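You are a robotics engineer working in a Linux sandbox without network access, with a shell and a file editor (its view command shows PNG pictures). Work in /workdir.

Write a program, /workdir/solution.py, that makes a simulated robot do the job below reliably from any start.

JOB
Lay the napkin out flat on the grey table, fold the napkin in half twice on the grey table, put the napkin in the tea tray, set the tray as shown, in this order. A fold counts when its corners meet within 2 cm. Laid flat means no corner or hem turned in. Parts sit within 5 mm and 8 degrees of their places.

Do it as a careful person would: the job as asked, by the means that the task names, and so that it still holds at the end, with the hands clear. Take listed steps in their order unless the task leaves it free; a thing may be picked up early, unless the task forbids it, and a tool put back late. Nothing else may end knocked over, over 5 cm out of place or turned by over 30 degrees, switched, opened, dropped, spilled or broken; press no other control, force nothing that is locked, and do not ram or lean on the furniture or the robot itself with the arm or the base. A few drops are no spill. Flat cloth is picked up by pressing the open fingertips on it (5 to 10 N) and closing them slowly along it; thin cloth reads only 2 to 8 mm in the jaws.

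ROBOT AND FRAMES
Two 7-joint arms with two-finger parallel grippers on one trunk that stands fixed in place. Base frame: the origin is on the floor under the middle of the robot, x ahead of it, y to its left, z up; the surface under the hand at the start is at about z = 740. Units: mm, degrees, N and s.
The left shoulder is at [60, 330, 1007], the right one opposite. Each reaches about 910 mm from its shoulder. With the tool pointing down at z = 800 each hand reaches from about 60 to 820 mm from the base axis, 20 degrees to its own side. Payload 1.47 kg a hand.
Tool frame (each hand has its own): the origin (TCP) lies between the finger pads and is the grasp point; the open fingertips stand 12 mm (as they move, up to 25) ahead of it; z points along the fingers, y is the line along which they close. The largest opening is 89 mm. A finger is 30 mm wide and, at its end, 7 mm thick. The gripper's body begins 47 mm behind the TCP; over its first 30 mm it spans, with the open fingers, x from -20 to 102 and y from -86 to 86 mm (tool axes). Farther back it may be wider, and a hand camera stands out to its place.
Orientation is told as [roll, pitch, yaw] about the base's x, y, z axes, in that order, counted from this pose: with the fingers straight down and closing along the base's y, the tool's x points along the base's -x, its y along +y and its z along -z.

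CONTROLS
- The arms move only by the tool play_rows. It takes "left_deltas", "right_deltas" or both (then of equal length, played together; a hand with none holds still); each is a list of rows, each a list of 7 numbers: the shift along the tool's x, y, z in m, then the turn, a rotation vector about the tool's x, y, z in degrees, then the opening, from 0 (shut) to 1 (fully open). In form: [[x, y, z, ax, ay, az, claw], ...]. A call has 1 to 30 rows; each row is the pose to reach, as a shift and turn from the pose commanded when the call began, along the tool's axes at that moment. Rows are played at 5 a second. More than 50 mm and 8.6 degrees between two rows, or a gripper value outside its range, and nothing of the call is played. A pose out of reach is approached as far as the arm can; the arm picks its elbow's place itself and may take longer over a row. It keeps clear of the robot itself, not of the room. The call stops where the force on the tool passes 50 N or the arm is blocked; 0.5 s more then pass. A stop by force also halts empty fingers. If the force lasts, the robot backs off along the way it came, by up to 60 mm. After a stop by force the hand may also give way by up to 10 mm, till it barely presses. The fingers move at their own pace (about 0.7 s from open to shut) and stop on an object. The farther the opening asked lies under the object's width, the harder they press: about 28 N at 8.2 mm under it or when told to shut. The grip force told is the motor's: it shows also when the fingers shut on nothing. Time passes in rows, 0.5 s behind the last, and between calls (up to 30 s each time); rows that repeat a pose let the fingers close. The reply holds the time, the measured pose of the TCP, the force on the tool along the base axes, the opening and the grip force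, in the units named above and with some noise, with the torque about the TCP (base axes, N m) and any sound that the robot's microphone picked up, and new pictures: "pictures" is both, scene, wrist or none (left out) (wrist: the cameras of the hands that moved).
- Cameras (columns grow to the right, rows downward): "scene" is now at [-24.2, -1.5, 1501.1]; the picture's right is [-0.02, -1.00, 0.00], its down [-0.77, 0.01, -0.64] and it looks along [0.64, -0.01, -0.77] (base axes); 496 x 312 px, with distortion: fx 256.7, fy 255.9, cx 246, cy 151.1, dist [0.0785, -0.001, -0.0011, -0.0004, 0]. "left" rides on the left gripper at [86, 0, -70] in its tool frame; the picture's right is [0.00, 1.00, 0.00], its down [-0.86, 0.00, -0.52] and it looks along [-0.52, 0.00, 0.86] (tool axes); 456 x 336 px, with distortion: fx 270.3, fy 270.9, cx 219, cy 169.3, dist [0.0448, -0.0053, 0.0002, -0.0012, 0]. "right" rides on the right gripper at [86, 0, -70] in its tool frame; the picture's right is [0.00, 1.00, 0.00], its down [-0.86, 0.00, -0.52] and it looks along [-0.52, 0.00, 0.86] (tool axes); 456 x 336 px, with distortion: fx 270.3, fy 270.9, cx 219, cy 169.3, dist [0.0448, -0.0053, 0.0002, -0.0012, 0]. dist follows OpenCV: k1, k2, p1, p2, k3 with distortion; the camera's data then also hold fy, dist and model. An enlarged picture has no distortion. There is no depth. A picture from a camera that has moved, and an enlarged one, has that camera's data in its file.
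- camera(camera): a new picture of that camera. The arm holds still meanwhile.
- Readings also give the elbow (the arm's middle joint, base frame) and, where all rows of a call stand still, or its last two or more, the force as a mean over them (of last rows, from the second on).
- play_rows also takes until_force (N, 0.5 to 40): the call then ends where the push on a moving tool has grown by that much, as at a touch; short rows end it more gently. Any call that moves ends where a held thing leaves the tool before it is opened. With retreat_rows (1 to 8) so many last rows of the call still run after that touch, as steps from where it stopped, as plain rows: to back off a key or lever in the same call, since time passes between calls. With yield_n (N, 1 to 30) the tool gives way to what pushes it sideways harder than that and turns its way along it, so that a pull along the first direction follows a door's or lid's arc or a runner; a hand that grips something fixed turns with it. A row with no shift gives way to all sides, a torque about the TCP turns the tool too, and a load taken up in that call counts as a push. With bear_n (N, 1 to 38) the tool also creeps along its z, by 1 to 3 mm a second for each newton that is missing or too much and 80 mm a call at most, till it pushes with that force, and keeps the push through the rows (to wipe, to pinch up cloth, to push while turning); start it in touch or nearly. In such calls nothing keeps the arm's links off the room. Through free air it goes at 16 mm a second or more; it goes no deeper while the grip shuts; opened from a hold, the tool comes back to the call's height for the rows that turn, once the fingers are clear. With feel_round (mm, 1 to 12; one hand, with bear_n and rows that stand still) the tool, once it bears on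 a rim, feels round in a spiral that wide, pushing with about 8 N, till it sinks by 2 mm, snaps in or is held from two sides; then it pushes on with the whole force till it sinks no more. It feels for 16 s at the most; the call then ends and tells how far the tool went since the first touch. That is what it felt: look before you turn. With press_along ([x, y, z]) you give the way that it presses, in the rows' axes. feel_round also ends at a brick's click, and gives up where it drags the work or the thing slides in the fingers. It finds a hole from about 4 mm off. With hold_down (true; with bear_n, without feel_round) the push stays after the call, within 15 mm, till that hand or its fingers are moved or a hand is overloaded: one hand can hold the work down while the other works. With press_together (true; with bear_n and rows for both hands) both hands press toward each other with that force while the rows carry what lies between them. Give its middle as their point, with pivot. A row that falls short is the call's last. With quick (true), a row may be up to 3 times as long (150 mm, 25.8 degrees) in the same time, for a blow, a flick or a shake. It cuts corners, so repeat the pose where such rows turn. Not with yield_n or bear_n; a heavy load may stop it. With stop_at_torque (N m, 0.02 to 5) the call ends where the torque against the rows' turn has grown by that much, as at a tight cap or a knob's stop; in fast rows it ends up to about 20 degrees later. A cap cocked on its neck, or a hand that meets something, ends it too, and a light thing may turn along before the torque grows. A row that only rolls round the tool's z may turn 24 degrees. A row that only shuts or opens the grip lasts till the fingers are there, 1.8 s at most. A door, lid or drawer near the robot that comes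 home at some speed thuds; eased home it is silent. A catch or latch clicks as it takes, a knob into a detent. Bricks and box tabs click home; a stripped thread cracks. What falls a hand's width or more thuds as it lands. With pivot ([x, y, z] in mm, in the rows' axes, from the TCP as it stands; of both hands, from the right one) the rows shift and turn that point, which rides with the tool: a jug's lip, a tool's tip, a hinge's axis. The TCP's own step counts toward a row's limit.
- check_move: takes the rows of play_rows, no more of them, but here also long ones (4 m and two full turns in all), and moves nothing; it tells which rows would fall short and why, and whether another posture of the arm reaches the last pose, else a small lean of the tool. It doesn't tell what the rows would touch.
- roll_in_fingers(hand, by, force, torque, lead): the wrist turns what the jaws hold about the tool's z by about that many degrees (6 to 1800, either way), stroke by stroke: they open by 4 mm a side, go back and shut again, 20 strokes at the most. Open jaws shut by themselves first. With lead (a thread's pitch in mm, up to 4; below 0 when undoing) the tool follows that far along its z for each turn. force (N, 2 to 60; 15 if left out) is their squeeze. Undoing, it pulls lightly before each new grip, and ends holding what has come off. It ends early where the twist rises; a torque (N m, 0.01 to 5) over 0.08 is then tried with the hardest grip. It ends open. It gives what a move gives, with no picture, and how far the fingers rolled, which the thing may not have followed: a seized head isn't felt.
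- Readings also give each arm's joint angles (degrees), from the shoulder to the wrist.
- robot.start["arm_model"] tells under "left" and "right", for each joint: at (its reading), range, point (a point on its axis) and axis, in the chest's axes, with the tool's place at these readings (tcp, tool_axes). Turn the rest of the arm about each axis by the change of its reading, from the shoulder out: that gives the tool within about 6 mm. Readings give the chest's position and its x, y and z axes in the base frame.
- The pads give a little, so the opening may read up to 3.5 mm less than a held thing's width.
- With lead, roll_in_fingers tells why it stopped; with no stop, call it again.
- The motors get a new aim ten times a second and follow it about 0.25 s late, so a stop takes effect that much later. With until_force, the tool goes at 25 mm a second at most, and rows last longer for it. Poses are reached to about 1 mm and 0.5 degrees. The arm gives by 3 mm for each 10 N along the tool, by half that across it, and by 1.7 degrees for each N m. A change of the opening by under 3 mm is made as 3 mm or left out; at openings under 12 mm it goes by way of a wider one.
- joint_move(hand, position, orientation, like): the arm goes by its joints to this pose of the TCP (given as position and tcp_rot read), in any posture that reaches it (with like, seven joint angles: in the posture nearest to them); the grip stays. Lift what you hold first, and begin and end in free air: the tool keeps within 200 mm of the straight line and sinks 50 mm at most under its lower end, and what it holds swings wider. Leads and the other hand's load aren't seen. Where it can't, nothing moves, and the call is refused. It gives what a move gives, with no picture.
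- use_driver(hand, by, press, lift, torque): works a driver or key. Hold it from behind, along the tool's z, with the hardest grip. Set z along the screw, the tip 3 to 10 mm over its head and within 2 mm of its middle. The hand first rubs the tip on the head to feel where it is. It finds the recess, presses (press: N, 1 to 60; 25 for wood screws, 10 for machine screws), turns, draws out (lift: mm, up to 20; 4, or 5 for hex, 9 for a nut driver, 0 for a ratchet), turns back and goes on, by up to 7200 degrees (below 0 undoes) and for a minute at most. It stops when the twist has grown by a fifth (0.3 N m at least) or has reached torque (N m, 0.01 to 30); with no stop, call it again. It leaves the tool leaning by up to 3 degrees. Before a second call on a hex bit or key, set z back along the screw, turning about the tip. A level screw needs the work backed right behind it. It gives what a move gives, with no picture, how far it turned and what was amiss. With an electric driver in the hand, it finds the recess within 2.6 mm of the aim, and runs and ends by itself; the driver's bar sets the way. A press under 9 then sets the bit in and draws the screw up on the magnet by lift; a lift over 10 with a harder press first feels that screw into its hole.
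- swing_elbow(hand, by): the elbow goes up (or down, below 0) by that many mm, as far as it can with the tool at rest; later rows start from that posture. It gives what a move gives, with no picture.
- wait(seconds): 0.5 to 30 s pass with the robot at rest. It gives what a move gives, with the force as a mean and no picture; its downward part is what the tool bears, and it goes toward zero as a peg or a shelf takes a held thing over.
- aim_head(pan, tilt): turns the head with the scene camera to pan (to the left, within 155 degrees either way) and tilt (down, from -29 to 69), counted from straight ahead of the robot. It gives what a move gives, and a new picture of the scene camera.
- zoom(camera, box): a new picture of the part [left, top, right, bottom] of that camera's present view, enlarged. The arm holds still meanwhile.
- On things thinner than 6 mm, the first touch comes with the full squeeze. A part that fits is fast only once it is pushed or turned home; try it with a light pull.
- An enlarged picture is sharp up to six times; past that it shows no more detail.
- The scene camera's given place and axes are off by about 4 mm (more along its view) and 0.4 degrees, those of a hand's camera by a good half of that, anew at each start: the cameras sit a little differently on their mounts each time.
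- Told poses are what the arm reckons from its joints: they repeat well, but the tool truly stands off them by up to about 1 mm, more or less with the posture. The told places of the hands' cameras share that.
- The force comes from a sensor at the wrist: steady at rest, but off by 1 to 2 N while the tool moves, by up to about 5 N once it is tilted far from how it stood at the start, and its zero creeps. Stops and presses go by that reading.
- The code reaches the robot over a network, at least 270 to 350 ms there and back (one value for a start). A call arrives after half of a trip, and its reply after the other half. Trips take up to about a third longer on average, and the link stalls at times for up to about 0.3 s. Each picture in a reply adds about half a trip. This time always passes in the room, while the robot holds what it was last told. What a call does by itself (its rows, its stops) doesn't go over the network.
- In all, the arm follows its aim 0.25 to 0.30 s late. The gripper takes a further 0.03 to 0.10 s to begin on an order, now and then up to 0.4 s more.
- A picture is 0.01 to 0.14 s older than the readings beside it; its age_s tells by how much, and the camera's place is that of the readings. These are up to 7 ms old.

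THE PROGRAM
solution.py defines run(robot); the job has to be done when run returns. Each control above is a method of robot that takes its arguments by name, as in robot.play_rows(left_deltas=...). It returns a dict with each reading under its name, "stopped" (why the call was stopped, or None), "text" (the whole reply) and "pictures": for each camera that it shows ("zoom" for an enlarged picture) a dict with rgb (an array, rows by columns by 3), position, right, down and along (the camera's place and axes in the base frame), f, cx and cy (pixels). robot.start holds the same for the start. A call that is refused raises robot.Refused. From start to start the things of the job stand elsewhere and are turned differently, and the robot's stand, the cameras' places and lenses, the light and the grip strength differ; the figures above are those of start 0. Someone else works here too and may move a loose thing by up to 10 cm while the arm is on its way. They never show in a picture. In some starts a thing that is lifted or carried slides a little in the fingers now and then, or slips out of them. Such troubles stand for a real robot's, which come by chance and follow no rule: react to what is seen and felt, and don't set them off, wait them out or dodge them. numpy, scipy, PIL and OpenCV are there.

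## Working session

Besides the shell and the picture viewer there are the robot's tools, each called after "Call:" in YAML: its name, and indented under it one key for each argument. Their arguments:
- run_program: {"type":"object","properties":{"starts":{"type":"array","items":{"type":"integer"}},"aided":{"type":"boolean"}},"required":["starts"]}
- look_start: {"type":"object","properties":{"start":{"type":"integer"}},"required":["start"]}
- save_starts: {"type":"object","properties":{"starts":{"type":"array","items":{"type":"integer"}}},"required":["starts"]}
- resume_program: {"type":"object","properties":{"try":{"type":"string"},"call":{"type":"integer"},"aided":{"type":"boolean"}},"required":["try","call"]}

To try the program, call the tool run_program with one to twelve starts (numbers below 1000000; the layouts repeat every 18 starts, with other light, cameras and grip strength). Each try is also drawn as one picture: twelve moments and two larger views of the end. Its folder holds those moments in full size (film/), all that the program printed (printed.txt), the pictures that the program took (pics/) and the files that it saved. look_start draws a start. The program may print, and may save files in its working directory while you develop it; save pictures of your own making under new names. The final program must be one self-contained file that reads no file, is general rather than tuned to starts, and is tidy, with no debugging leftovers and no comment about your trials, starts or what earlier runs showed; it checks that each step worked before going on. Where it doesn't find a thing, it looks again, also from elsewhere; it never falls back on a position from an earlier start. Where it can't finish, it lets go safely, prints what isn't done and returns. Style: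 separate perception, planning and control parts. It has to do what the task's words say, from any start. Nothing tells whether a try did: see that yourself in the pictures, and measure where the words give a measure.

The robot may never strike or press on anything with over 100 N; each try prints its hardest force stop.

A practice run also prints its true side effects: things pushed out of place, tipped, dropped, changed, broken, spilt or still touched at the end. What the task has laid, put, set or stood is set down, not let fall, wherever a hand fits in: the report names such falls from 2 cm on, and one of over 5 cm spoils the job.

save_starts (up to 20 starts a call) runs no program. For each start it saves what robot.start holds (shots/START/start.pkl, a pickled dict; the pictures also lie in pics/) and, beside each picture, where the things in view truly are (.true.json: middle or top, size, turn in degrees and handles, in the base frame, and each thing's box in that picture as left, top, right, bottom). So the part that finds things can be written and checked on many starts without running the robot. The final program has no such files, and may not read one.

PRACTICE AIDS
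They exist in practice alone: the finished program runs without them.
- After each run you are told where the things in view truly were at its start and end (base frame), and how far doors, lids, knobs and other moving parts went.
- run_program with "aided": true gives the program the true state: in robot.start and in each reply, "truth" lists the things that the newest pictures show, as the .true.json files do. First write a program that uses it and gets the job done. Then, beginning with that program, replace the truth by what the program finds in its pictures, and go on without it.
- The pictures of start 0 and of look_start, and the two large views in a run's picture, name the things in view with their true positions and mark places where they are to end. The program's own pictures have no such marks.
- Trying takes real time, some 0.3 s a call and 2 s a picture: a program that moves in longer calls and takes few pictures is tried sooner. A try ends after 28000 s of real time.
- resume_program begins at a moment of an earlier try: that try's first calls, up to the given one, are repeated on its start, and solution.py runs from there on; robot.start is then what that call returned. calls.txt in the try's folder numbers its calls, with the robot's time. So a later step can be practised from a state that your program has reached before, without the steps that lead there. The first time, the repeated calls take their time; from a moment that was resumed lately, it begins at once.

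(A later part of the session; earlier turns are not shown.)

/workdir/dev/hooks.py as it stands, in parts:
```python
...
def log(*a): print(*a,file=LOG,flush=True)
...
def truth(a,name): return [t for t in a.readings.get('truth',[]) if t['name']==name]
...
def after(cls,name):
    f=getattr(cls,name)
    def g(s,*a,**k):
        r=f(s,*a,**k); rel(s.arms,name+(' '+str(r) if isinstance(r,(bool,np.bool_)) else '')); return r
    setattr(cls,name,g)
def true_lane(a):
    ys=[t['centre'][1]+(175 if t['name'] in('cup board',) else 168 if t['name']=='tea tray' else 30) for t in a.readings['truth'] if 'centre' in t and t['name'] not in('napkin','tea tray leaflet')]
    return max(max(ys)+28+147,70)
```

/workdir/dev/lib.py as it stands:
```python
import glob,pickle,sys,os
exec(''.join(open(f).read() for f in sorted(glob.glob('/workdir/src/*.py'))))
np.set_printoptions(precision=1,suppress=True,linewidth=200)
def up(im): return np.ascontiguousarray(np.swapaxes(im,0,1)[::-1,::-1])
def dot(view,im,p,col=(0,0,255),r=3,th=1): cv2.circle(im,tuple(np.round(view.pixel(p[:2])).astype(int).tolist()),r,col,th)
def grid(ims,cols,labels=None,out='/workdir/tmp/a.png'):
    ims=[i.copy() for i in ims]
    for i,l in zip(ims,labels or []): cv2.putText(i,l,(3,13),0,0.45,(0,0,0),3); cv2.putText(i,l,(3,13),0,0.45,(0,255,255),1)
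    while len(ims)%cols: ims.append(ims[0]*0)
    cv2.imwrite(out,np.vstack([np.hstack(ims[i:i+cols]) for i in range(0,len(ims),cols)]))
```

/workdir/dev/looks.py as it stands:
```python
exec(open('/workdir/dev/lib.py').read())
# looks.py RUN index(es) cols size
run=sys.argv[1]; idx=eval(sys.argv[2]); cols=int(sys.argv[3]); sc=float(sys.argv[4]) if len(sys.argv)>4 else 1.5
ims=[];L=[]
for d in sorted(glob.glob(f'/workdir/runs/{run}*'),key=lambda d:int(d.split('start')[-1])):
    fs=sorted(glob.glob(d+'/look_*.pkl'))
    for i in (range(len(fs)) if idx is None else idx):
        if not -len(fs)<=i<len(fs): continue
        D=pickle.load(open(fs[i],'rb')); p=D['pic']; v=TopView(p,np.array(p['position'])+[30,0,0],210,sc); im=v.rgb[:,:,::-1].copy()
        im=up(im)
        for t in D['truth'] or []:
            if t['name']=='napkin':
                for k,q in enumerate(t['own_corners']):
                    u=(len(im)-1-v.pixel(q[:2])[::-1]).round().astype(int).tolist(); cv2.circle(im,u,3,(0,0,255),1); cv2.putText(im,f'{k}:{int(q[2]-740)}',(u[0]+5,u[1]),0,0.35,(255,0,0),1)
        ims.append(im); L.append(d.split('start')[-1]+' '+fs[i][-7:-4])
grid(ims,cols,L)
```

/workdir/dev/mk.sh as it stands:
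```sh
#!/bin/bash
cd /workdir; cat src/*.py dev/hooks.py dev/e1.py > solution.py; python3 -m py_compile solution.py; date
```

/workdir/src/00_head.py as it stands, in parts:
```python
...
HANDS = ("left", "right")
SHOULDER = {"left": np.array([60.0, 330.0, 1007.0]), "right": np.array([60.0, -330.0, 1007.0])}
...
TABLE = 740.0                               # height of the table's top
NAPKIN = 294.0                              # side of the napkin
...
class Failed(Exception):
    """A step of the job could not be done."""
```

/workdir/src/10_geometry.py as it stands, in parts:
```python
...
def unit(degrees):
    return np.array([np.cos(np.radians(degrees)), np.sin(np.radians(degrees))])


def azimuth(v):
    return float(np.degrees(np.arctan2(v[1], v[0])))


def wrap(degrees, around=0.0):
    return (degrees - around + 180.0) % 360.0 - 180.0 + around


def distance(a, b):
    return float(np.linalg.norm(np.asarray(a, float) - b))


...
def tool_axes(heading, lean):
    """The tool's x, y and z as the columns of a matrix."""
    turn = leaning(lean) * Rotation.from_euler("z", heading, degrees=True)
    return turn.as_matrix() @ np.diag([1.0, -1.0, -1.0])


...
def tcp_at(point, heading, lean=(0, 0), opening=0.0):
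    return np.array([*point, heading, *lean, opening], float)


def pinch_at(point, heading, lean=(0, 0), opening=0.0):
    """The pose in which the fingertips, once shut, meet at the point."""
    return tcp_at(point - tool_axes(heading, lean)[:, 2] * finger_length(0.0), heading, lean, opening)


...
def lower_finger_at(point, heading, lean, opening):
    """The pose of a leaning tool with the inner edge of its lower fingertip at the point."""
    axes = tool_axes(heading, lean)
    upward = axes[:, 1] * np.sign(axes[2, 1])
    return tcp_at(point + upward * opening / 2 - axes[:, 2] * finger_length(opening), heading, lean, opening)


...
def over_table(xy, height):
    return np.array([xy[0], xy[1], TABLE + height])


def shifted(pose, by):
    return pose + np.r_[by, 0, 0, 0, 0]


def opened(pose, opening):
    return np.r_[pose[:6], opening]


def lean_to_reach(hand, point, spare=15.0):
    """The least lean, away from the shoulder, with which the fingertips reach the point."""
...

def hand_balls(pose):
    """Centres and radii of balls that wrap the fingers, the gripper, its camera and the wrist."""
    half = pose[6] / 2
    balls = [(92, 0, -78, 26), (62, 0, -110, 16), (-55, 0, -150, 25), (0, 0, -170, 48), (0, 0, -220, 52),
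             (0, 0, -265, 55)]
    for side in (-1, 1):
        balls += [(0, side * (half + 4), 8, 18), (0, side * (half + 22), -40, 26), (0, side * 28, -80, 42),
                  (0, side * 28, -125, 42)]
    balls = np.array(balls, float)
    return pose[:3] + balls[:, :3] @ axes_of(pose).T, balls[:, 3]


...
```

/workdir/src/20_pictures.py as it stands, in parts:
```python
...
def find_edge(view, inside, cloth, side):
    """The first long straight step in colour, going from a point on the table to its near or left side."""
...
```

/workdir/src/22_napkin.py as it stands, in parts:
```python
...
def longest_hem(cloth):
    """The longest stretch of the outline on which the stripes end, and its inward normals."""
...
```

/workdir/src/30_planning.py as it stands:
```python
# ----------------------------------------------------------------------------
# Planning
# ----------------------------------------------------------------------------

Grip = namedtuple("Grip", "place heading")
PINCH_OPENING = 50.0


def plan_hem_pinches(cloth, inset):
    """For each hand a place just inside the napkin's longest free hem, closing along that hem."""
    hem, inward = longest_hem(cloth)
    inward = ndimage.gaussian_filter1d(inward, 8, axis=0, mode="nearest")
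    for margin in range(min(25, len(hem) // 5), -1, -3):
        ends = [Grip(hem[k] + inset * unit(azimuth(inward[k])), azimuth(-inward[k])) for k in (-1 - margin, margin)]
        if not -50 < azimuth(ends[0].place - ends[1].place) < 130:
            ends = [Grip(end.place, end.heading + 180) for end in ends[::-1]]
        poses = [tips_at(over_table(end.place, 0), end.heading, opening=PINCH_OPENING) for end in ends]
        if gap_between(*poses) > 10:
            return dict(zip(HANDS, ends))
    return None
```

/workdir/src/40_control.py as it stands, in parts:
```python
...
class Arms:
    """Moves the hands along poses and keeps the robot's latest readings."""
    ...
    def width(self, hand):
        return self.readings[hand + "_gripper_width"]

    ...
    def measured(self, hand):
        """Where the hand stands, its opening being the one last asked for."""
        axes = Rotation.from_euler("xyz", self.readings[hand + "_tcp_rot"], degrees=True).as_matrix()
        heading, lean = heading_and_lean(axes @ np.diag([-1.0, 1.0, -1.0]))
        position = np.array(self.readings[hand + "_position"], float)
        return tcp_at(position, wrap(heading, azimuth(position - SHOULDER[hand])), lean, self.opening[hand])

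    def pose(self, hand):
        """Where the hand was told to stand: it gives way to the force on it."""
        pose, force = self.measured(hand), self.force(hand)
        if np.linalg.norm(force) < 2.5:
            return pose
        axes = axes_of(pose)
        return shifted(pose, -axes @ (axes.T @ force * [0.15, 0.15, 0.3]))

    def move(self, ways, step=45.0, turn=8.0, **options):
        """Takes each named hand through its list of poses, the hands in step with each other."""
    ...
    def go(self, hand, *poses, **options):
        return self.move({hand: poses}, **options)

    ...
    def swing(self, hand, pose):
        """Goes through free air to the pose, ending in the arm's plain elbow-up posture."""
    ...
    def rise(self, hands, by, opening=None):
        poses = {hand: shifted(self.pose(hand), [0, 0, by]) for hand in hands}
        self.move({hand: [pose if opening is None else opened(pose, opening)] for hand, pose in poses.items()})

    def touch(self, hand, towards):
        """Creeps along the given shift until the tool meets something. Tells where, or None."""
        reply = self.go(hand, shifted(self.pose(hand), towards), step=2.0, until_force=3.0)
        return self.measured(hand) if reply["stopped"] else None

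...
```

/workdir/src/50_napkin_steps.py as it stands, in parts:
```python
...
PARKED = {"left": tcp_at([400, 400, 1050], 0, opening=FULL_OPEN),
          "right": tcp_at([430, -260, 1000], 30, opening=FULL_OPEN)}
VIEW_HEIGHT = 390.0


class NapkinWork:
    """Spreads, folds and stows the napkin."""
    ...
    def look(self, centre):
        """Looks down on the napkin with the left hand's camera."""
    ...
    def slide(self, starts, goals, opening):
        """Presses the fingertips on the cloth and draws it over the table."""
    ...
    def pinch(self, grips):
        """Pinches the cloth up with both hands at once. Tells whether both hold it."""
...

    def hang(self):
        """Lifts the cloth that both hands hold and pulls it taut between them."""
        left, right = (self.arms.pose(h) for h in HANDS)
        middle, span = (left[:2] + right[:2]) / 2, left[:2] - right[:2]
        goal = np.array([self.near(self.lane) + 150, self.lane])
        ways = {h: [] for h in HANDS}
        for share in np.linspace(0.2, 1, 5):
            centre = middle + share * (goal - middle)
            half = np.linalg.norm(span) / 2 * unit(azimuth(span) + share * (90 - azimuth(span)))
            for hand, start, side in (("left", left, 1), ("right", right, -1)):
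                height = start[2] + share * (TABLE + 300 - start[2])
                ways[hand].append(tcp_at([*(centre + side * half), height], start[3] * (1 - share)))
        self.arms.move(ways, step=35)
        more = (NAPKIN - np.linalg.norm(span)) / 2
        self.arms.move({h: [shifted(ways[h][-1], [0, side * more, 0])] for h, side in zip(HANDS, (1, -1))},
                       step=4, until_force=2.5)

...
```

```bash
cd /workdir; for d in runs/027*; do echo $d; grep -v '^look\|^slide' $d/log.txt | cut -c1-170; done; python3 dev/looks.py 027 '[-1]' 4
```

```text
runs/027_start0
lane 168.0 Edge(offset=np.float64(407.15834458788754), slope=np.float64(0.007996265326922268)) Edge(offset=np.float64(562.3348424935292), slope=np.float64(-0.000148340877
runs/027_start2
lane 70 Edge(offset=np.float64(309.52328980783534), slope=np.float64(0.00484452222377936)) Edge(offset=np.float64(410.89573350570885), slope=np.float64(0.0046097831542067
runs/027_start3
lane 173.0 Edge(offset=np.float64(257.86696374174437), slope=np.float64(-0.0005402787556234607)) Edge(offset=np.float64(513.9872127201917), slope=np.float64(0.00279178791
pinch True n 7 t 27.3 [[385, 388, 1], [456, 447, 6], [536, 331, 45], [366, 290, 35]] 0.26 814.0 w 2.3 2.1
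runs/027_start4
lane 119.0 Edge(offset=np.float64(363.1051028853638), slope=np.float64(-0.0035886302216592255)) Edge(offset=np.float64(518.0780801374042), slope=np.float64(0.001254035057
pinch True n 14 t 35.0 [[429, 235, 4], [606, 271, 1], [617, 121, 36], [473, 8, 17]] 0.41 804.0 w 1.9 11.5
runs/027_start5
lane 70 Edge(offset=np.float64(410.38304887718374), slope=np.float64(0.001891799275804333)) Edge(offset=np.float64(363.62694371517523), slope=np.float64(0.000226191830127
NOTE 5 right hand out of reach, approached as far as the arm can: row 19 (row 19: the arm would meet the other arm; short by 21.0 mm and 8.0 degrees)
STOPPED 6 stopped in row 5 (left hand): the force on the tool passed its limit at 50 N (the readings are from after the stop); the commanded pose is now the measured one
runs/027_start7
lane 70 Edge(offset=np.float64(312.74347177244357), slope=np.float64(-0.0036463869475865875)) Edge(offset=np.float64(365.1642477481669), slope=np.float64(0.00141162110582
pinch True n 7 t 25.6 [[462, 287, 11], [547, 337, 5], [613, 215, 54], [477, 161, 20]] 0.25 809.0 w 2.4 2.0
hang n 9 t 31.1 [[394, -13, 72], [423, 166, 52], [473, 147, 283], [461, 5, 247]] 0.16 1037.0 w 2.4 2.0
draw_over_edge n 11 t 40.6 [[372, -91, 8], [346, 181, 1], [622, 178, 1], [613, 10, 1]] 0.79 773.0 w 45.1 44.9
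runs/027_start8
lane 178.0 Edge(offset=np.float64(458.37680326752934), slope=np.float64(0.004299241626898262)) Edge(offset=np.float64(515.6664737532905), slope=np.float64(-0.005640278257
runs/027_start9
lane 70 Edge(offset=np.float64(260.31066088164596), slope=np.float64(-0.0007134682800955711)) Edge(offset=np.float64(412.75565439693884), slope=np.float64(0.0007819078425
pinch True n 7 t 22.3 [[419, 277, 2], [496, 357, 8], [633, 253, 45], [493, 180, 44]] 0.3 806.0 w 1.9 2.9
hang n 9 t 28.7 [[386, -49, 46], [363, 178, 43], [427, 169, 274], [404, -27, 276]] 0.19 1038.0 w 1.9 2.9
draw_over_edge n 11 t 38.7 [[293, -47, 1], [293, 189, 1], [582, 184, 1], [562, -23, 2]] 0.84 763.0 w 44.9 44.9
```

View /workdir/tmp/a.png

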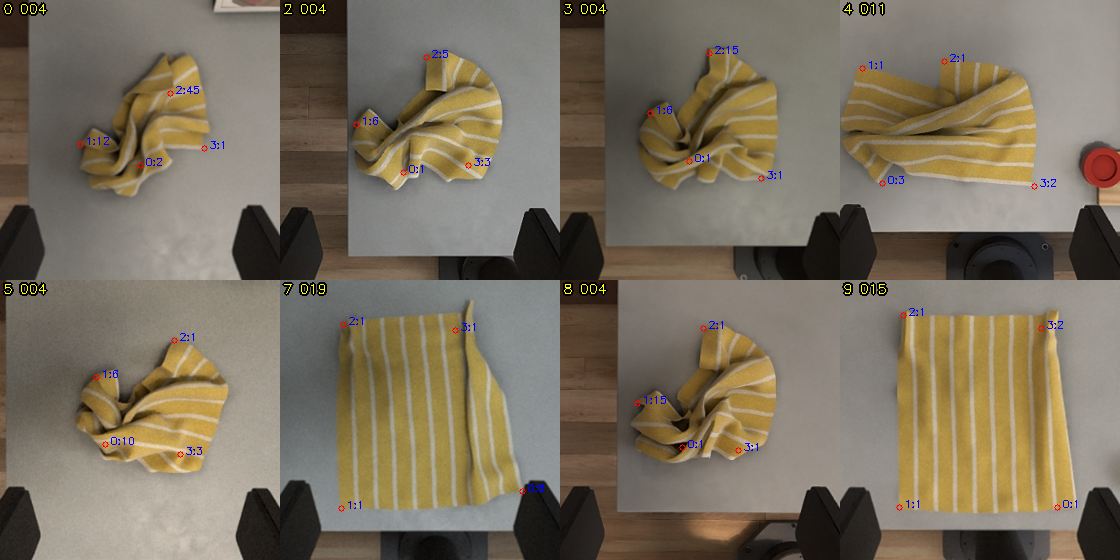

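```bash
cd /workdir; python3 - <<'E'
import re
p='src/30_planning.py'; s=open(p).read()
s=s[:s.index('def plan_hem_pinches')]+'''def hem_ends(cloth, margin, inset):
    """For each hand a place just inside its end of the longest free hem, heading out across that hem."""
    hem, inward = longest_hem(cloth)
    inward = ndimage.gaussian_filter1d(inward, 8, axis=0, mode="nearest")
    skip = int(min(margin / 2, len(hem) / 3))
    ends = [Grip(hem[k] + inset * unit(azimuth(inward[k])), azimuth(-inward[k])) for k in (-1 - skip, skip)]
    if not -50 < azimuth(ends[0].place - ends[1].place) < 130:
        ends = [Grip(end.place, wrap(end.heading + 180)) for end in ends[::-1]]
    return dict(zip(HANDS, ends))


def near_hem(cloth, inboard):
    """For each hand the point of the near hem that lies so far in from its corner, heading into the cloth."""
    outline, grips = cloth.outline, {}
    for hand, side in zip(HANDS, (1, -1)):
        corner = int(np.argmax(outline @ [-1, side]))
        stretch = outline[(corner + side * np.arange(3, inboard // 2 + 12)) % len(outline)]
        along = np.linalg.svd(stretch - stretch.mean(0))[2][0]
        along *= np.sign(along @ (stretch[-1] - stretch[0]))
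        place = stretch.mean(0) + along * (inboard + (outline[corner] - stretch.mean(0)) @ along)
        grips[hand] = Grip(place, wrap(azimuth(along) + side * 90))
    return grips


'''
open(p,'w').write(s)
p='src/50_napkin_steps.py'; s=open(p).read()
s=s[:s.index('    def hang(self)')]+'''    def feel_near_edge(self):
        """Touches the near edge with the finger that is to pass along it, and corrects the seen edge."""
        y = self.lane - 200
        start = [lower_finger_at(over_table([self.near(y) - 16, y], height), 90, (SCOOP_LEAN, 0), 86) for height in (70, -9)]
        self.arms.go("right", *start)
        touched = self.arms.touch("right", [30, 0, 0])
        if touched is None:
            raise Failed("the table's near edge is not where it was seen")
        self.arms.go("right", *start[::-1])
        return touched[0] - start[1][0] - 16

    def scoop(self, ys):
        """Takes the hem that overhangs the near edge by its faces: the lower finger lifts it, the other shuts on it."""
        def poses(hand, *path):
            edge = self.near(ys[hand]) + self.near_error
            return [lower_finger_at(over_table([edge + inward, ys[hand]], height), 90, (SCOOP_LEAN, 0), opening)
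                    for inward, height, opening in path]

        self.arms.move({h: poses(h, (-32, 30, 86), (-32, -14, 86)) for h in ys})
        self.arms.move({h: poses(h, (-14, -15, 86), (-2, 2, 86), (3, 5, 86),
                                 *[(4, 5, opening) for opening in (70, 54, 38, 24, 12, 0, 0, 0)]) for h in ys}, step=7)
        return all(self.arms.width(h) > 0.5 for h in ys)

    def take_near_hem(self, inboard):
        """Slides the near hem over the table's edge and takes it by its faces, a hand near each corner."""
        hem = near_hem(self.cloth, inboard)
        half = distance(hem["left"].place, hem["right"].place) / 2
        ys = {"left": self.lane + half, "right": self.lane - half}
        self.slide({h: Grip(hem[h].place + 42 * unit(hem[h].heading), hem[h].heading + 90) for h in HANDS},
                   {h: Grip([self.near(ys[h]) + 42 - OVERHANG, ys[h]], 90) for h in HANDS}, 0)
        return self.scoop(ys)

    def hang(self, heading):
        """Lifts the cloth that both hands hold and pulls it taut between them."""
        left, right = (self.arms.pose(h) for h in HANDS)
        middle, span = (left[:2] + right[:2]) / 2, left[:2] - right[:2]
        goal = np.array([self.near(self.lane) + 110, self.lane])
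        ways = {h: [] for h in HANDS}
        for share in np.linspace(0.2, 1, 5):
            centre = middle + share * (goal - middle)
            half = np.linalg.norm(span) / 2 * unit(azimuth(span) + share * (90 - azimuth(span)))
            for hand, start, side in (("left", left, 1), ("right", right, -1)):
                height = start[2] + share * (TABLE + 330 - start[2])
                ways[hand].append(tcp_at([*(centre + side * half), height], start[3] + share * (heading - start[3])))
        self.arms.move(ways, step=35)
        more = (NAPKIN - np.linalg.norm(span)) / 2
        self.arms.move({h: [shifted(ways[h][-1], [0, side * more, 0])] for h, side in zip(HANDS, (1, -1))},
                       step=2, until_force=2.0)

    def draw_over_edge(self, end):
        """Lets the cloth hang beyond the near edge and draws it over that edge onto the table."""
        held = {h: self.arms.measured(h) for h in HANDS}
        half = (held["left"][1] - held["right"][1] - 6) / 2

        def poses(inward, height, back):
            points = {h: over_table([self.near(self.lane) + inward, self.lane + side * half], height)
                      for h, side in zip(HANDS, (1, -1))}
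            return {h: pinch_at(points[h], held[h][3], lean_back(h, points[h], back)) for h in HANDS}

        path = [poses(*p) for p in ((60, 335, 0), (-45, 335, 10), (-45, 335, 10), (-45, 205, 15), (0, 125, 25),
                                    (150, 55, 25), (end, 18, 25))]
        self.arms.move({h: [p[h] for p in path] for h in HANDS}, step=30)
        self.let_go()

    def let_go(self):
        """Opens on a hem held low over the table; the rear finger tips it forward on the way up."""
        poses = {h: self.arms.pose(h) for h in HANDS}
        path = ((0, 0, 12), (4, 0, 24), (10, 1, 28), (24, 8, 28), (36, 35, 28), (30, 90, 40))
        self.arms.move({h: [opened(shifted(poses[h], [on, 0, up]), opening) for on, up, opening in path] for h in HANDS}, step=20)

    def straighten_hem(self):
        """Draws the two ends of the longest free hem apart, so that it lies across the lane."""
        for hand, side in (("right", -1), ("left", 1)):
            end = hem_ends(self.cloth, 25, 25)[hand]
            goal = np.array([self.near(self.lane) + 200, self.lane + side * 120])
            self.slide({"left": Grip(end.place, end.heading)}, {"left": Grip(goal, 0)}, 20)
            self.look(np.array([self.near(self.lane) + 150, self.lane + 20]))

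    def spread_from_hem(self, inset):
        """Takes the crumpled napkin by a free hem and draws it out over the table's edge."""
        self.straighten_hem()
        if not self.pinch(hem_ends(self.cloth, 38, inset)):
            self.arms.rise(HANDS, 60, 50)
            return
        self.hang(0)
        self.draw_over_edge(310)

    def spread_from_corners(self):
        """Takes the napkin by its near corners and draws it out over the table's edge."""
        if not self.take_near_hem(18):
            self.arms.rise(HANDS, 60, 50)
            return
        self.hang(90)
        self.draw_over_edge(310)


'''
s=s.replace('VIEW_HEIGHT = 390.0\n','VIEW_HEIGHT = 390.0\nSCOOP_LEAN = 12.0\nOVERHANG = 17.0\n')
open(p,'w').write(s)
p='src/10_geometry.py'; s=open(p).read()
s=s.replace('''def hand_balls(pose):''','''def lean_back(hand, point, most):
    """The lean that points the fingers back towards the robot by as much as the reach allows, up to most."""
    for degrees in np.arange(-most, 1.0, 2.5):
        wrist = point - tool_axes(0, (degrees, 0))[:, 2] * 272 - SHOULDER[hand]
        if np.linalg.norm(wrist) < 648.0 + 76 * np.cos(np.radians(degrees)) - 20:
            return np.array([degrees, 0.0])
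    return lean_to_reach(hand, point)


def hand_balls(pose):''')
open(p,'w').write(s)
E
cat >> dev/hooks.py <<'E'
def guarded(f):
    def run(robot):
        import traceback
        try: f(robot)
        except Exception: log(traceback.format_exc()[-600:]); print('EXC')
    return run
E
cat > dev/e1.py <<'E'
for m in ('pinch','hang','draw_over_edge','slide','scoop'): after(NapkinWork,m)
@guarded
def run(robot):
    a=Arms(robot); w=NapkinWork(a); w.lane=true_lane(a); c=np.array(truth(a,'napkin')[0]['centre'][:2]); x0=truth(a,'grey table')[0]['top'][0]-335
    a.swing('right',PARKED['right']); c=w.look(c)
    w.near=find_edge(c.view,c.centre,c.mask,'near'); w.left=find_edge(c.view,c.centre,c.mask,'left')
    y=w.lane; w.lane=y+200-40; w.near_error=w.feel_near_edge(); w.lane=y; log('lane',w.lane,'x0',x0,'seen',w.near(y-40)-x0,'felt',w.near(y-40)+w.near_error-x0)
    a.go('right',PARKED['right'])
    w.spread_from_hem(20)
    for k in range(2):
        w.look(np.array([w.near(w.lane)+170,w.lane])); w.spread_from_corners()
    w.look(np.array([w.near(w.lane)+170,w.lane]))
E
dev/mk.sh
```

```text
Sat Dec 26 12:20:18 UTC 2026
```

Call:
run_program:
  starts: [0,2,3,5,8,9]
  aided: true

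```text
start 0: the program ran to its end; ended at 178 s after 73 calls; force stops 0; side effects: none; picture: runs/028_start0/film.png
truly, at the start (base frame, mm): napkin middle [649.0, 396.0, 759.0], its own corners [[604.0, 395.0, 742.0], [635.0, 484.0, 752.0], [712.0, 349.0, 785.0], [630.0, 299.0, 741.0]], 28% lying open; grey table top [750.0, -35.0, 740.0], turned 90.0 degrees; tea tray top [669.0, -277.0, 745.0], turned -94.0 degrees; tea tray middle [672.0, -228.0, 749.0], turned -94.0 degrees; red saucer middle [492.0, -37.0, 756.0], turned -118.0 degrees; green tea beaker middle [492.0, -218.0, 774.0], turned -90.0 degrees; red saucer middle [492.0, -146.0, 756.0], turned -90.0 degrees; green tea beaker middle [492.0, -286.0, 774.0], turned -90.0 degrees; copper tea caddy middle [492.0, -354.0, 779.0], turned -90.0 degrees; cup board middle [492.0, -210.0, 744.0], turned -90.0 degrees
truly, at the end (base frame, mm): napkin middle [606.0, 160.0, 741.0], its own corners [[465.0, 9.0, 743.0], [463.0, 303.0, 741.0], [714.0, 313.0, 745.0], [714.0, 16.0, 742.0]], 90% lying open; grey table top [750.0, -35.0, 740.0], turned 90.0 degrees; tea tray top [669.0, -277.0, 745.0], turned -94.0 degrees; tea tray middle [672.0, -228.0, 749.0], turned -94.0 degrees; red saucer middle [492.0, -37.0, 756.0], turned -118.0 degrees; green tea beaker middle [492.0, -218.0, 774.0], turned -90.0 degrees; red saucer middle [492.0, -146.0, 756.0], turned -90.0 degrees; green tea beaker middle [492.0, -286.0, 774.0], turned -90.0 degrees; copper tea caddy middle [492.0, -354.0, 779.0], turned -90.0 degrees; cup board middle [492.0, -210.0, 744.0], turned -90.0 degrees

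start 2: the program ran to its end; ended at 151 s after 62 calls; force stops 0; side effects: none; picture: runs/028_start2/film.png
truly, at the start (base frame, mm): napkin middle [491.0, 306.0, 759.0], its own corners [[437.0, 329.0, 741.0], [508.0, 400.0, 746.0], [609.0, 294.0, 745.0], [447.0, 232.0, 743.0]], 34% lying open; grey table top [650.0, -185.0, 740.0], turned 90.0 degrees; tea tray top [599.0, -429.0, 745.0], turned -93.0 degrees; tea tray middle [602.0, -379.0, 749.0], turned -93.0 degrees; red saucer middle [407.0, -182.0, 755.0], turned -28.0 degrees; green tea beaker middle [392.0, -368.0, 774.0], turned -90.0 degrees; red saucer middle [392.0, -296.0, 756.0], turned -90.0 degrees; green tea beaker middle [401.0, -592.0, 765.0], turned -126.0 degrees; copper tea caddy middle [392.0, -504.0, 779.0], turned -90.0 degrees; cup board middle [392.0, -360.0, 744.0], turned -90.0 degrees
truly, at the end (base frame, mm): napkin middle [418.0, 71.0, 738.0], its own corners [[284.0, -74.0, 719.0], [307.0, 213.0, 704.0], [561.0, 218.0, 741.0], [535.0, -41.0, 741.0]], 89% lying open; grey table top [650.0, -185.0, 740.0], turned 90.0 degrees; tea tray top [599.0, -429.0, 745.0], turned -93.0 degrees; tea tray middle [602.0, -379.0, 749.0], turned -93.0 degrees; red saucer middle [407.0, -182.0, 755.0], turned -28.0 degrees; green tea beaker middle [392.0, -368.0, 774.0], turned -90.0 degrees; red saucer middle [392.0, -296.0, 756.0], turned -90.0 degrees; green tea beaker middle [401.0, -592.0, 765.0], turned -126.0 degrees; copper tea caddy middle [392.0, -504.0, 779.0], turned -90.0 degrees; cup board middle [392.0, -360.0, 744.0], turned -90.0 degrees

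start 3: the program ran to its end; ended at 180 s after 67 calls; force stops 0; side effects: none; picture: runs/028_start3/film.png
truly, at the start (base frame, mm): napkin middle [423.0, 373.0, 759.0], its own corners [[384.0, 388.0, 741.0], [456.0, 447.0, 746.0], [547.0, 358.0, 755.0], [359.0, 281.0, 741.0]], 33% lying open; grey table top [600.0, -85.0, 740.0], turned 90.0 degrees; tea tray top [528.0, -315.0, 745.0], turned -90.0 degrees; tea tray middle [528.0, -265.0, 749.0], turned -90.0 degrees; red saucer middle [530.0, -32.0, 747.0], turned -64.0 degrees; green tea beaker middle [342.0, -268.0, 774.0], turned -90.0 degrees; red saucer middle [342.0, -196.0, 756.0], turned -90.0 degrees; green tea beaker middle [360.0, -370.0, 774.0], turned 72.0 degrees; copper tea caddy middle [386.0, -475.0, 770.0], turned 126.0 degrees; cup board middle [342.0, -260.0, 744.0], turned -90.0 degrees; tea tray leaflet middle [793.0, 39.0, 873.0], turned -94.0 degrees
truly, at the end (base frame, mm): napkin middle [389.0, 48.0, 743.0], its own corners [[355.0, -108.0, 763.0], [252.0, 81.0, 674.0], [330.0, 56.0, 741.0], [583.0, 26.0, 754.0]], 65% lying open; grey table top [600.0, -85.0, 740.0], turned 90.0 degrees; tea tray top [528.0, -315.0, 745.0], turned -90.0 degrees; tea tray middle [528.0, -265.0, 749.0], turned -90.0 degrees; red saucer middle [530.0, -32.0, 747.0], turned -64.0 degrees; green tea beaker middle [342.0, -268.0, 774.0], turned -90.0 degrees; red saucer middle [342.0, -196.0, 756.0], turned -90.0 degrees; green tea beaker middle [360.0, -370.0, 774.0], turned 72.0 degrees; copper tea caddy middle [386.0, -475.0, 770.0], turned 126.0 degrees; cup board middle [342.0, -260.0, 744.0], turned -90.0 degrees

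start 5: the program ran to its end; ended at 54 s after 24 calls; force stops 0; side effects: none; picture: runs/028_start5/film.png
truly, at the start (base frame, mm): napkin middle [630.0, 164.0, 759.0], its own corners [[588.0, 214.0, 750.0], [688.0, 228.0, 746.0], [744.0, 111.0, 741.0], [573.0, 102.0, 743.0]], 33% lying open; grey table top [750.0, -235.0, 740.0], turned 90.0 degrees; tea tray top [684.0, -475.0, 745.0], turned -91.0 degrees; tea tray middle [685.0, -425.0, 749.0], turned -91.0 degrees; red saucer middle [502.0, -143.0, 747.0], turned -31.0 degrees; green tea beaker middle [492.0, -418.0, 774.0], turned -90.0 degrees; red saucer middle [492.0, -346.0, 756.0], turned -90.0 degrees; green tea beaker middle [503.0, -503.0, 774.0], turned -147.0 degrees; copper tea caddy middle [510.0, -636.0, 770.0], turned 136.0 degrees; cup board middle [492.0, -410.0, 744.0], turned -90.0 degrees
truly, at the end (base frame, mm): napkin middle [565.0, 102.0, 751.0], its own corners [[423.0, 105.0, 756.0], [543.0, 223.0, 742.0], [626.0, 224.0, 741.0], [629.0, -16.0, 741.0]], 51% lying open; grey table top [750.0, -235.0, 740.0], turned 90.0 degrees; tea tray top [684.0, -475.0, 745.0], turned -91.0 degrees; tea tray middle [685.0, -425.0, 749.0], turned -91.0 degrees; red saucer middle [502.0, -143.0, 747.0], turned -31.0 degrees; green tea beaker middle [492.0, -418.0, 774.0], turned -90.0 degrees; red saucer middle [492.0, -346.0, 756.0], turned -90.0 degrees; green tea beaker middle [503.0, -503.0, 774.0], turned -147.0 degrees; copper tea caddy middle [510.0, -636.0, 770.0], turned 136.0 degrees; cup board middle [492.0, -410.0, 744.0], turned -90.0 degrees
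EXC

start 8: the program ran to its end; ended at 76 s after 33 calls; force stops 0; side effects: none; picture: runs/028_start8/film.png
truly, at the start (base frame, mm): napkin middle [606.0, 389.0, 758.0], its own corners [[557.0, 414.0, 741.0], [623.0, 482.0, 755.0], [736.0, 383.0, 741.0], [553.0, 331.0, 741.0]], 33% lying open; grey table top [800.0, -85.0, 740.0], turned 90.0 degrees; tea tray top [740.0, -330.0, 745.0], turned -95.0 degrees; tea tray middle [744.0, -280.0, 749.0], turned -95.0 degrees; red saucer middle [606.0, -27.0, 747.0], turned 66.0 degrees; green tea beaker middle [542.0, -281.0, 774.0], turned -89.0 degrees; red saucer middle [542.0, -209.0, 756.0], turned -89.0 degrees; green tea beaker middle [543.0, -349.0, 774.0], turned -89.0 degrees; copper tea caddy middle [557.0, -503.0, 762.0], turned -177.0 degrees; cup board middle [542.0, -273.0, 744.0], turned -89.0 degrees
truly, at the end (base frame, mm): napkin middle [589.0, 183.0, 747.0], its own corners [[490.0, 178.0, 741.0], [440.0, 269.0, 736.0], [693.0, 328.0, 741.0], [713.0, 46.0, 751.0]], 67% lying open; grey table top [800.0, -85.0, 740.0], turned 90.0 degrees; tea tray top [740.0, -330.0, 745.0], turned -95.0 degrees; tea tray middle [744.0, -280.0, 749.0], turned -95.0 degrees; red saucer middle [606.0, -27.0, 747.0], turned 66.0 degrees; green tea beaker middle [542.0, -281.0, 774.0], turned -89.0 degrees; red saucer middle [542.0, -209.0, 756.0], turned -89.0 degrees; green tea beaker middle [543.0, -349.0, 774.0], turned -89.0 degrees; copper tea caddy middle [557.0, -503.0, 762.0], turned -177.0 degrees; cup board middle [542.0, -273.0, 744.0], turned -89.0 degrees
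EXC

start 9: the program ran to its end; ended at 71 s after 32 calls; force stops 0; side effects: none; picture: runs/028_start9/film.png
truly, at the start (base frame, mm): napkin middle [492.0, 276.0, 756.0], its own corners [[419.0, 277.0, 741.0], [499.0, 358.0, 748.0], [640.0, 265.0, 741.0], [499.0, 182.0, 743.0]], 33% lying open; grey table top [600.0, -185.0, 740.0], turned 90.0 degrees; tea tray top [535.0, -421.0, 745.0], turned -93.0 degrees; tea tray middle [538.0, -371.0, 749.0], turned -93.0 degrees; red saucer middle [341.0, -187.0, 756.0], turned -21.0 degrees; green tea beaker middle [342.0, -368.0, 774.0], turned -90.0 degrees; red saucer middle [342.0, -296.0, 756.0], turned -90.0 degrees; green tea beaker middle [342.0, -436.0, 774.0], turned -90.0 degrees; copper tea caddy middle [391.0, -586.0, 770.0], turned 116.0 degrees; cup board middle [342.0, -360.0, 744.0], turned -90.0 degrees
truly, at the end (base frame, mm): napkin middle [411.0, 111.0, 747.0], its own corners [[251.0, 91.0, 742.0], [332.0, 238.0, 741.0], [502.0, 235.0, 741.0], [485.0, 14.0, 742.0]], 58% lying open; grey table top [600.0, -185.0, 740.0], turned 90.0 degrees; tea tray top [535.0, -421.0, 745.0], turned -93.0 degrees; tea tray middle [538.0, -371.0, 749.0], turned -93.0 degrees; red saucer middle [341.0, -187.0, 756.0], turned -21.0 degrees; green tea beaker middle [342.0, -368.0, 774.0], turned -90.0 degrees; red saucer middle [342.0, -296.0, 756.0], turned -90.0 degrees; green tea beaker middle [342.0, -436.0, 774.0], turned -90.0 degrees; copper tea caddy middle [391.0, -586.0, 770.0], turned 116.0 degrees; cup board middle [342.0, -360.0, 744.0], turned -90.0 degrees; tea tray leaflet middle [795.0, -124.0, 873.0], turned -89.0 degrees
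EXC
```

```bash
cd /workdir; for d in runs/028*; do echo $d; grep -v '^look\|^slide' $d/log.txt | cut -c1-150; done; python3 dev/looks.py 028 None 6 2
```

```text
runs/028_start0
lane 168.0 x0 415.0 seen -6.621162128455808 felt -4.391511526637203
pinch True n 31 t 73.1 [[500, 194, 1], [426, 356, 1], [651, 269, 37], [640, 75, 10]] 0.64 801.0 w 4.8 6.5
hang n 33 t 77.4 [[510, 41, 67], [485, 309, 85], [545, 264, 296], [536, 77, 270]] 0.16 1062.0 w 2.0 2.0
NOTE 35 right hand out of reach, approached as far as the arm can: row 4 (row 4: the arm is stretched; short by 4.0 mm and 0.0 degrees)
draw_over_edge n 35 t 87.4 [[450, 45, 4], [489, 336, 1], [748, 258, 1], [721, 55, 1]] 0.87 768.0 w 28.0 28.0
scoop True n 44 t 111.1 [[409, 30, 31], [413, 302, 19], [666, 324, 1], [666, 42, 19]] 0.92 772.0 w 2.0 1.5
hang n 46 t 116.2 [[520, 23, 329], [519, 309, 319], [507, 326, 56], [528, 44, 40]] 0.08 1073.0 w 2.0 1.5
NOTE 48 right hand out of reach, approached as far as the arm can: row 5 (row 5: the arm is stretched; short by 15.0 mm and 0.0 degrees)
draw_over_edge n 48 t 125.1 [[752, 20, 1], [756, 306, 13], [470, 325, 2], [456, 31, 1]] 0.99 754.0 w 28.0 28.0
scoop True n 61 t 151.4 [[671, 10, 1], [668, 301, 12], [415, 305, 11], [414, 22, 11]] 0.91 765.0 w 2.5 2.0
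hang n 63 t 156.6 [[525, 15, 39], [530, 304, 48], [518, 313, 309], [518, 15, 308]] 0.05 1063.0 w 2.0 2.0
NOTE 65 left hand out of reach, approached as far as the arm can: row 5 (row 5: the arm is stretched; short by 4.0 mm and 0.0 degrees)
NOTE 65 right hand out of reach, approached as far as the arm can: row 5 (row 5: the arm is stretched; short by 15.0 mm and 0.0 degrees)
draw_over_edge n 65 t 165.7 [[465, 9, 3], [463, 303, 1], [714, 313, 5], [714, 16, 2]] 0.9 755.0 w 28.0 28.0
runs/028_start2
lane 70 x0 315.0 seen -5.331374525451281 felt -4.491511526637169
pinch True n 26 t 72.7 [[373, 118, 1], [368, 256, 1], [545, 171, 31], [520, -22, 38]] 0.61 803.0 w 2.0 2.0
hang n 28 t 77.1 [[407, -40, 66], [387, 217, 92], [440, 170, 288], [418, -23, 292]] 0.19 1060.0 w 2.0 2.0
NOTE 30 left hand out of reach, approached as far as the arm can: row 5 (row 5: the arm is stretched; short by 15.0 mm and 0.0 degrees)
NOTE 30 right hand out of reach, approached as far as the arm can: row 5 (row 5: the arm is stretched; short by 14.0 mm and 0.0 degrees)
draw_over_edge n 30 t 86.3 [[357, -63, 8], [389, 228, 1], [651, 194, 1], [614, -35, 2]] 0.88 764.0 w 28.0 28.0
scoop False n 39 t 111.7 [[287, -75, -16], [313, 207, 15], [567, 216, 1], [539, -43, 1]] 0.93 769.0 w 2.0 0.0
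scoop False n 53 t 138.5 [[284, -74, -20], [309, 212, -36], [561, 218, 1], [535, -41, 1]] 0.89 748.0 w 0.0 0.0
runs/028_start3
lane 173.0 x0 265.0 seen -6.641725356343784 felt -2.3915115266372027
pinch True n 25 t 68.1 [[354, 205, 1], [276, 319, 1], [491, 275, 31], [493, 70, 16]] 0.51 800.0 w 2.1 4.4
hang n 27 t 72.5 [[363, 33, 72], [327, 303, 80], [391, 269, 290], [389, 75, 274]] 0.18 1059.0 w 2.1 2.1
NOTE 29 right hand out of reach, approached as far as the arm can: row 6 (row 6: the arm is stretched; short by 12.0 mm and 0.0 degrees)
draw_over_edge n 29 t 81.8 [[303, 27, 9], [319, 319, 1], [586, 287, 1], [566, 59, 2]] 0.9 769.0 w 28.1 28.1
NOTE 37 left hand out of reach, approached as far as the arm can: row 2 (row 2: joint 4 at its end (1 is at the shoulder); short by 18.0 mm and 5.0 de
NOTE 38 left hand out of reach, approached as far as the arm can: row 20 (row 20: the arm would meet the robot's body; short by 4.0 mm and 0.0 degrees
scoop True n 38 t 106.2 [[268, 26, 24], [271, 311, 7], [538, 315, 1], [524, 36, 4]] 0.95 764.0 w 38.4 37.5
hang n 40 t 111.8 [[368, 21, 319], [368, 319, 309], [365, 328, 42], [375, 47, 30]] 0.08 1062.0 w 2.1 1.6
NOTE 42 right hand out of reach, approached as far as the arm can: row 6 (row 6: the arm is stretched; short by 15.0 mm and 0.0 degrees)
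draw_over_edge n 42 t 120.8 [[585, 21, 1], [591, 316, 14], [307, 334, 1], [291, 40, 1]] 1.0 755.0 w 28.1 27.6
NOTE 54 left hand out of reach, approached as far as the arm can: row 2 (row 2: joint 4 at its end (1 is at the shoulder); short by 18.0 mm and 5.0 de
NOTE 55 left hand out of reach, approached as far as the arm can: row 20 (row 20: the arm would meet the robot's body; short by 4.0 mm and 0.0 degrees
scoop True n 55 t 149.5 [[542, 24, 1], [531, 318, 14], [248, 318, -4], [269, 31, 5]] 0.97 761.0 w 38.0 38.4
hang n 57 t 155.7 [[344, -72, 59], [448, 163, 14], [367, 14, 68], [368, 17, 311]] 0.23 1064.0 w 0.0 2.1
NOTE 59 right hand out of reach, approached as far as the arm can: row 7 (row 7: the arm is stretched; short by 18.0 mm and 0.0 degrees)
draw_over_edge n 59 t 165.7 [[355, -108, 23], [252, 81, -66], [330, 56, 1], [583, 26, 14]] 0.65 767.0 w 32.0 32.0
runs/028_start5
lane 70 x0 415.0 seen -4.560197144542144 felt -4.591511526637191
       ~~~~~~~~~~^^^^^^^^^^^^^^^^^^^^^^^^^^^^^^^^^
  File "solution.py", line 683, in g
    r=f(s,*a,**k); rel(s.arms,name+(' '+str(r) if isinstance(r,(bool,np.bool_)) else '')); return r
  File "solution.py", line 551, in pinch
    self.arms.move({h: [tips(h, 130), tips(h, 8)] for h in grips})
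    ~~~~~~~~~~~~~~^^^^^^^^^^^^^^^^^^^^^^^^^^^^^^^^^^^^^^^^^^^^^^^^
  File "solution.py", line 440, in move
    return self.play(rows, **options)
           ~~~~~~~~~^^^^^^^^^^^^^^^^^
  File "solution.py", line 449, in play
    raise Failed("the hands would meet")
<run_path>.Failed: the hands would meet

runs/028_start8
lane 178.0 x0 465.0 seen -6.079929224020475 felt -4.691511526637157
NOTE 24 right hand out of reach, approached as far as the arm can: row 9 (row 9: the arm is stretched; short by 12.0 mm and 1.0 degrees)
NOTE 25 right hand out of reach, approached as far as the arm can: row 1 (row 1: the arm is stretched; short by 27.0 mm and 1.0 degrees)
NOTE 26 right hand out of reach, approached as far as the arm can: row 1 (row 1: the arm is stretched; short by 24.0 mm and 0.0 degrees)
pinch False n 26 t 64.1 [[490, 178, 1], [440, 269, -4], [693, 328, 1], [713, 46, 11]] 0.67 780.0 w 0.0 0.0
NOTE 27 right hand out of reach, approached as far as the arm can: row 1 (row 1: the arm is stretched; short by 21.0 mm and 0.0 degrees)
^^^^^^
  File "solution.py", line 683, in g
    r=f(s,*a,**k); rel(s.arms,name+(' '+str(r) if isinstance(r,(bool,np.bool_)) else '')); return r
  File "solution.py", line 541, in slide
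    self.arms.move({h: [tips(h, starts[h], 80), tips(h, starts[h], 8)] for h in starts})
    ~~~~~~~~~~~~~~^^^^^^^^^^^^^^^^^^^^^^^^^^^^^^^^^^^^^^^^^^^^^^^^^^^^^^^^^^^^^^^^^^^^^^
  File "solution.py", line 440, in move
    return self.play(rows, **options)
           ~~~~~~~~~^^^^^^^^^^^^^^^^^
  File "solution.py", line 449, in play
    raise Failed("the hands would meet")
<run_path>.Failed: the hands would meet

runs/028_start9
lane 70 x0 265.0 seen -4.615108730100189 felt -2.79151152663718
pinch False n 27 t 61.8 [[251, 93, 2], [335, 237, 1], [500, 190, 35], [488, 13, 1]] 0.53 801.0 w 1.9 0.5
^^^^^^
  File "solution.py", line 683, in g
    r=f(s,*a,**k); rel(s.arms,name+(' '+str(r) if isinstance(r,(bool,np.bool_)) else '')); return r
  File "solution.py", line 541, in slide
    self.arms.move({h: [tips(h, starts[h], 80), tips(h, starts[h], 8)] for h in starts})
    ~~~~~~~~~~~~~~^^^^^^^^^^^^^^^^^^^^^^^^^^^^^^^^^^^^^^^^^^^^^^^^^^^^^^^^^^^^^^^^^^^^^^
  File "solution.py", line 440, in move
    return self.play(rows, **options)
           ~~~~~~~~~^^^^^^^^^^^^^^^^^
  File "solution.py", line 449, in play
    raise Failed("the hands would meet")
<run_path>.Failed: the hands would meet
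```

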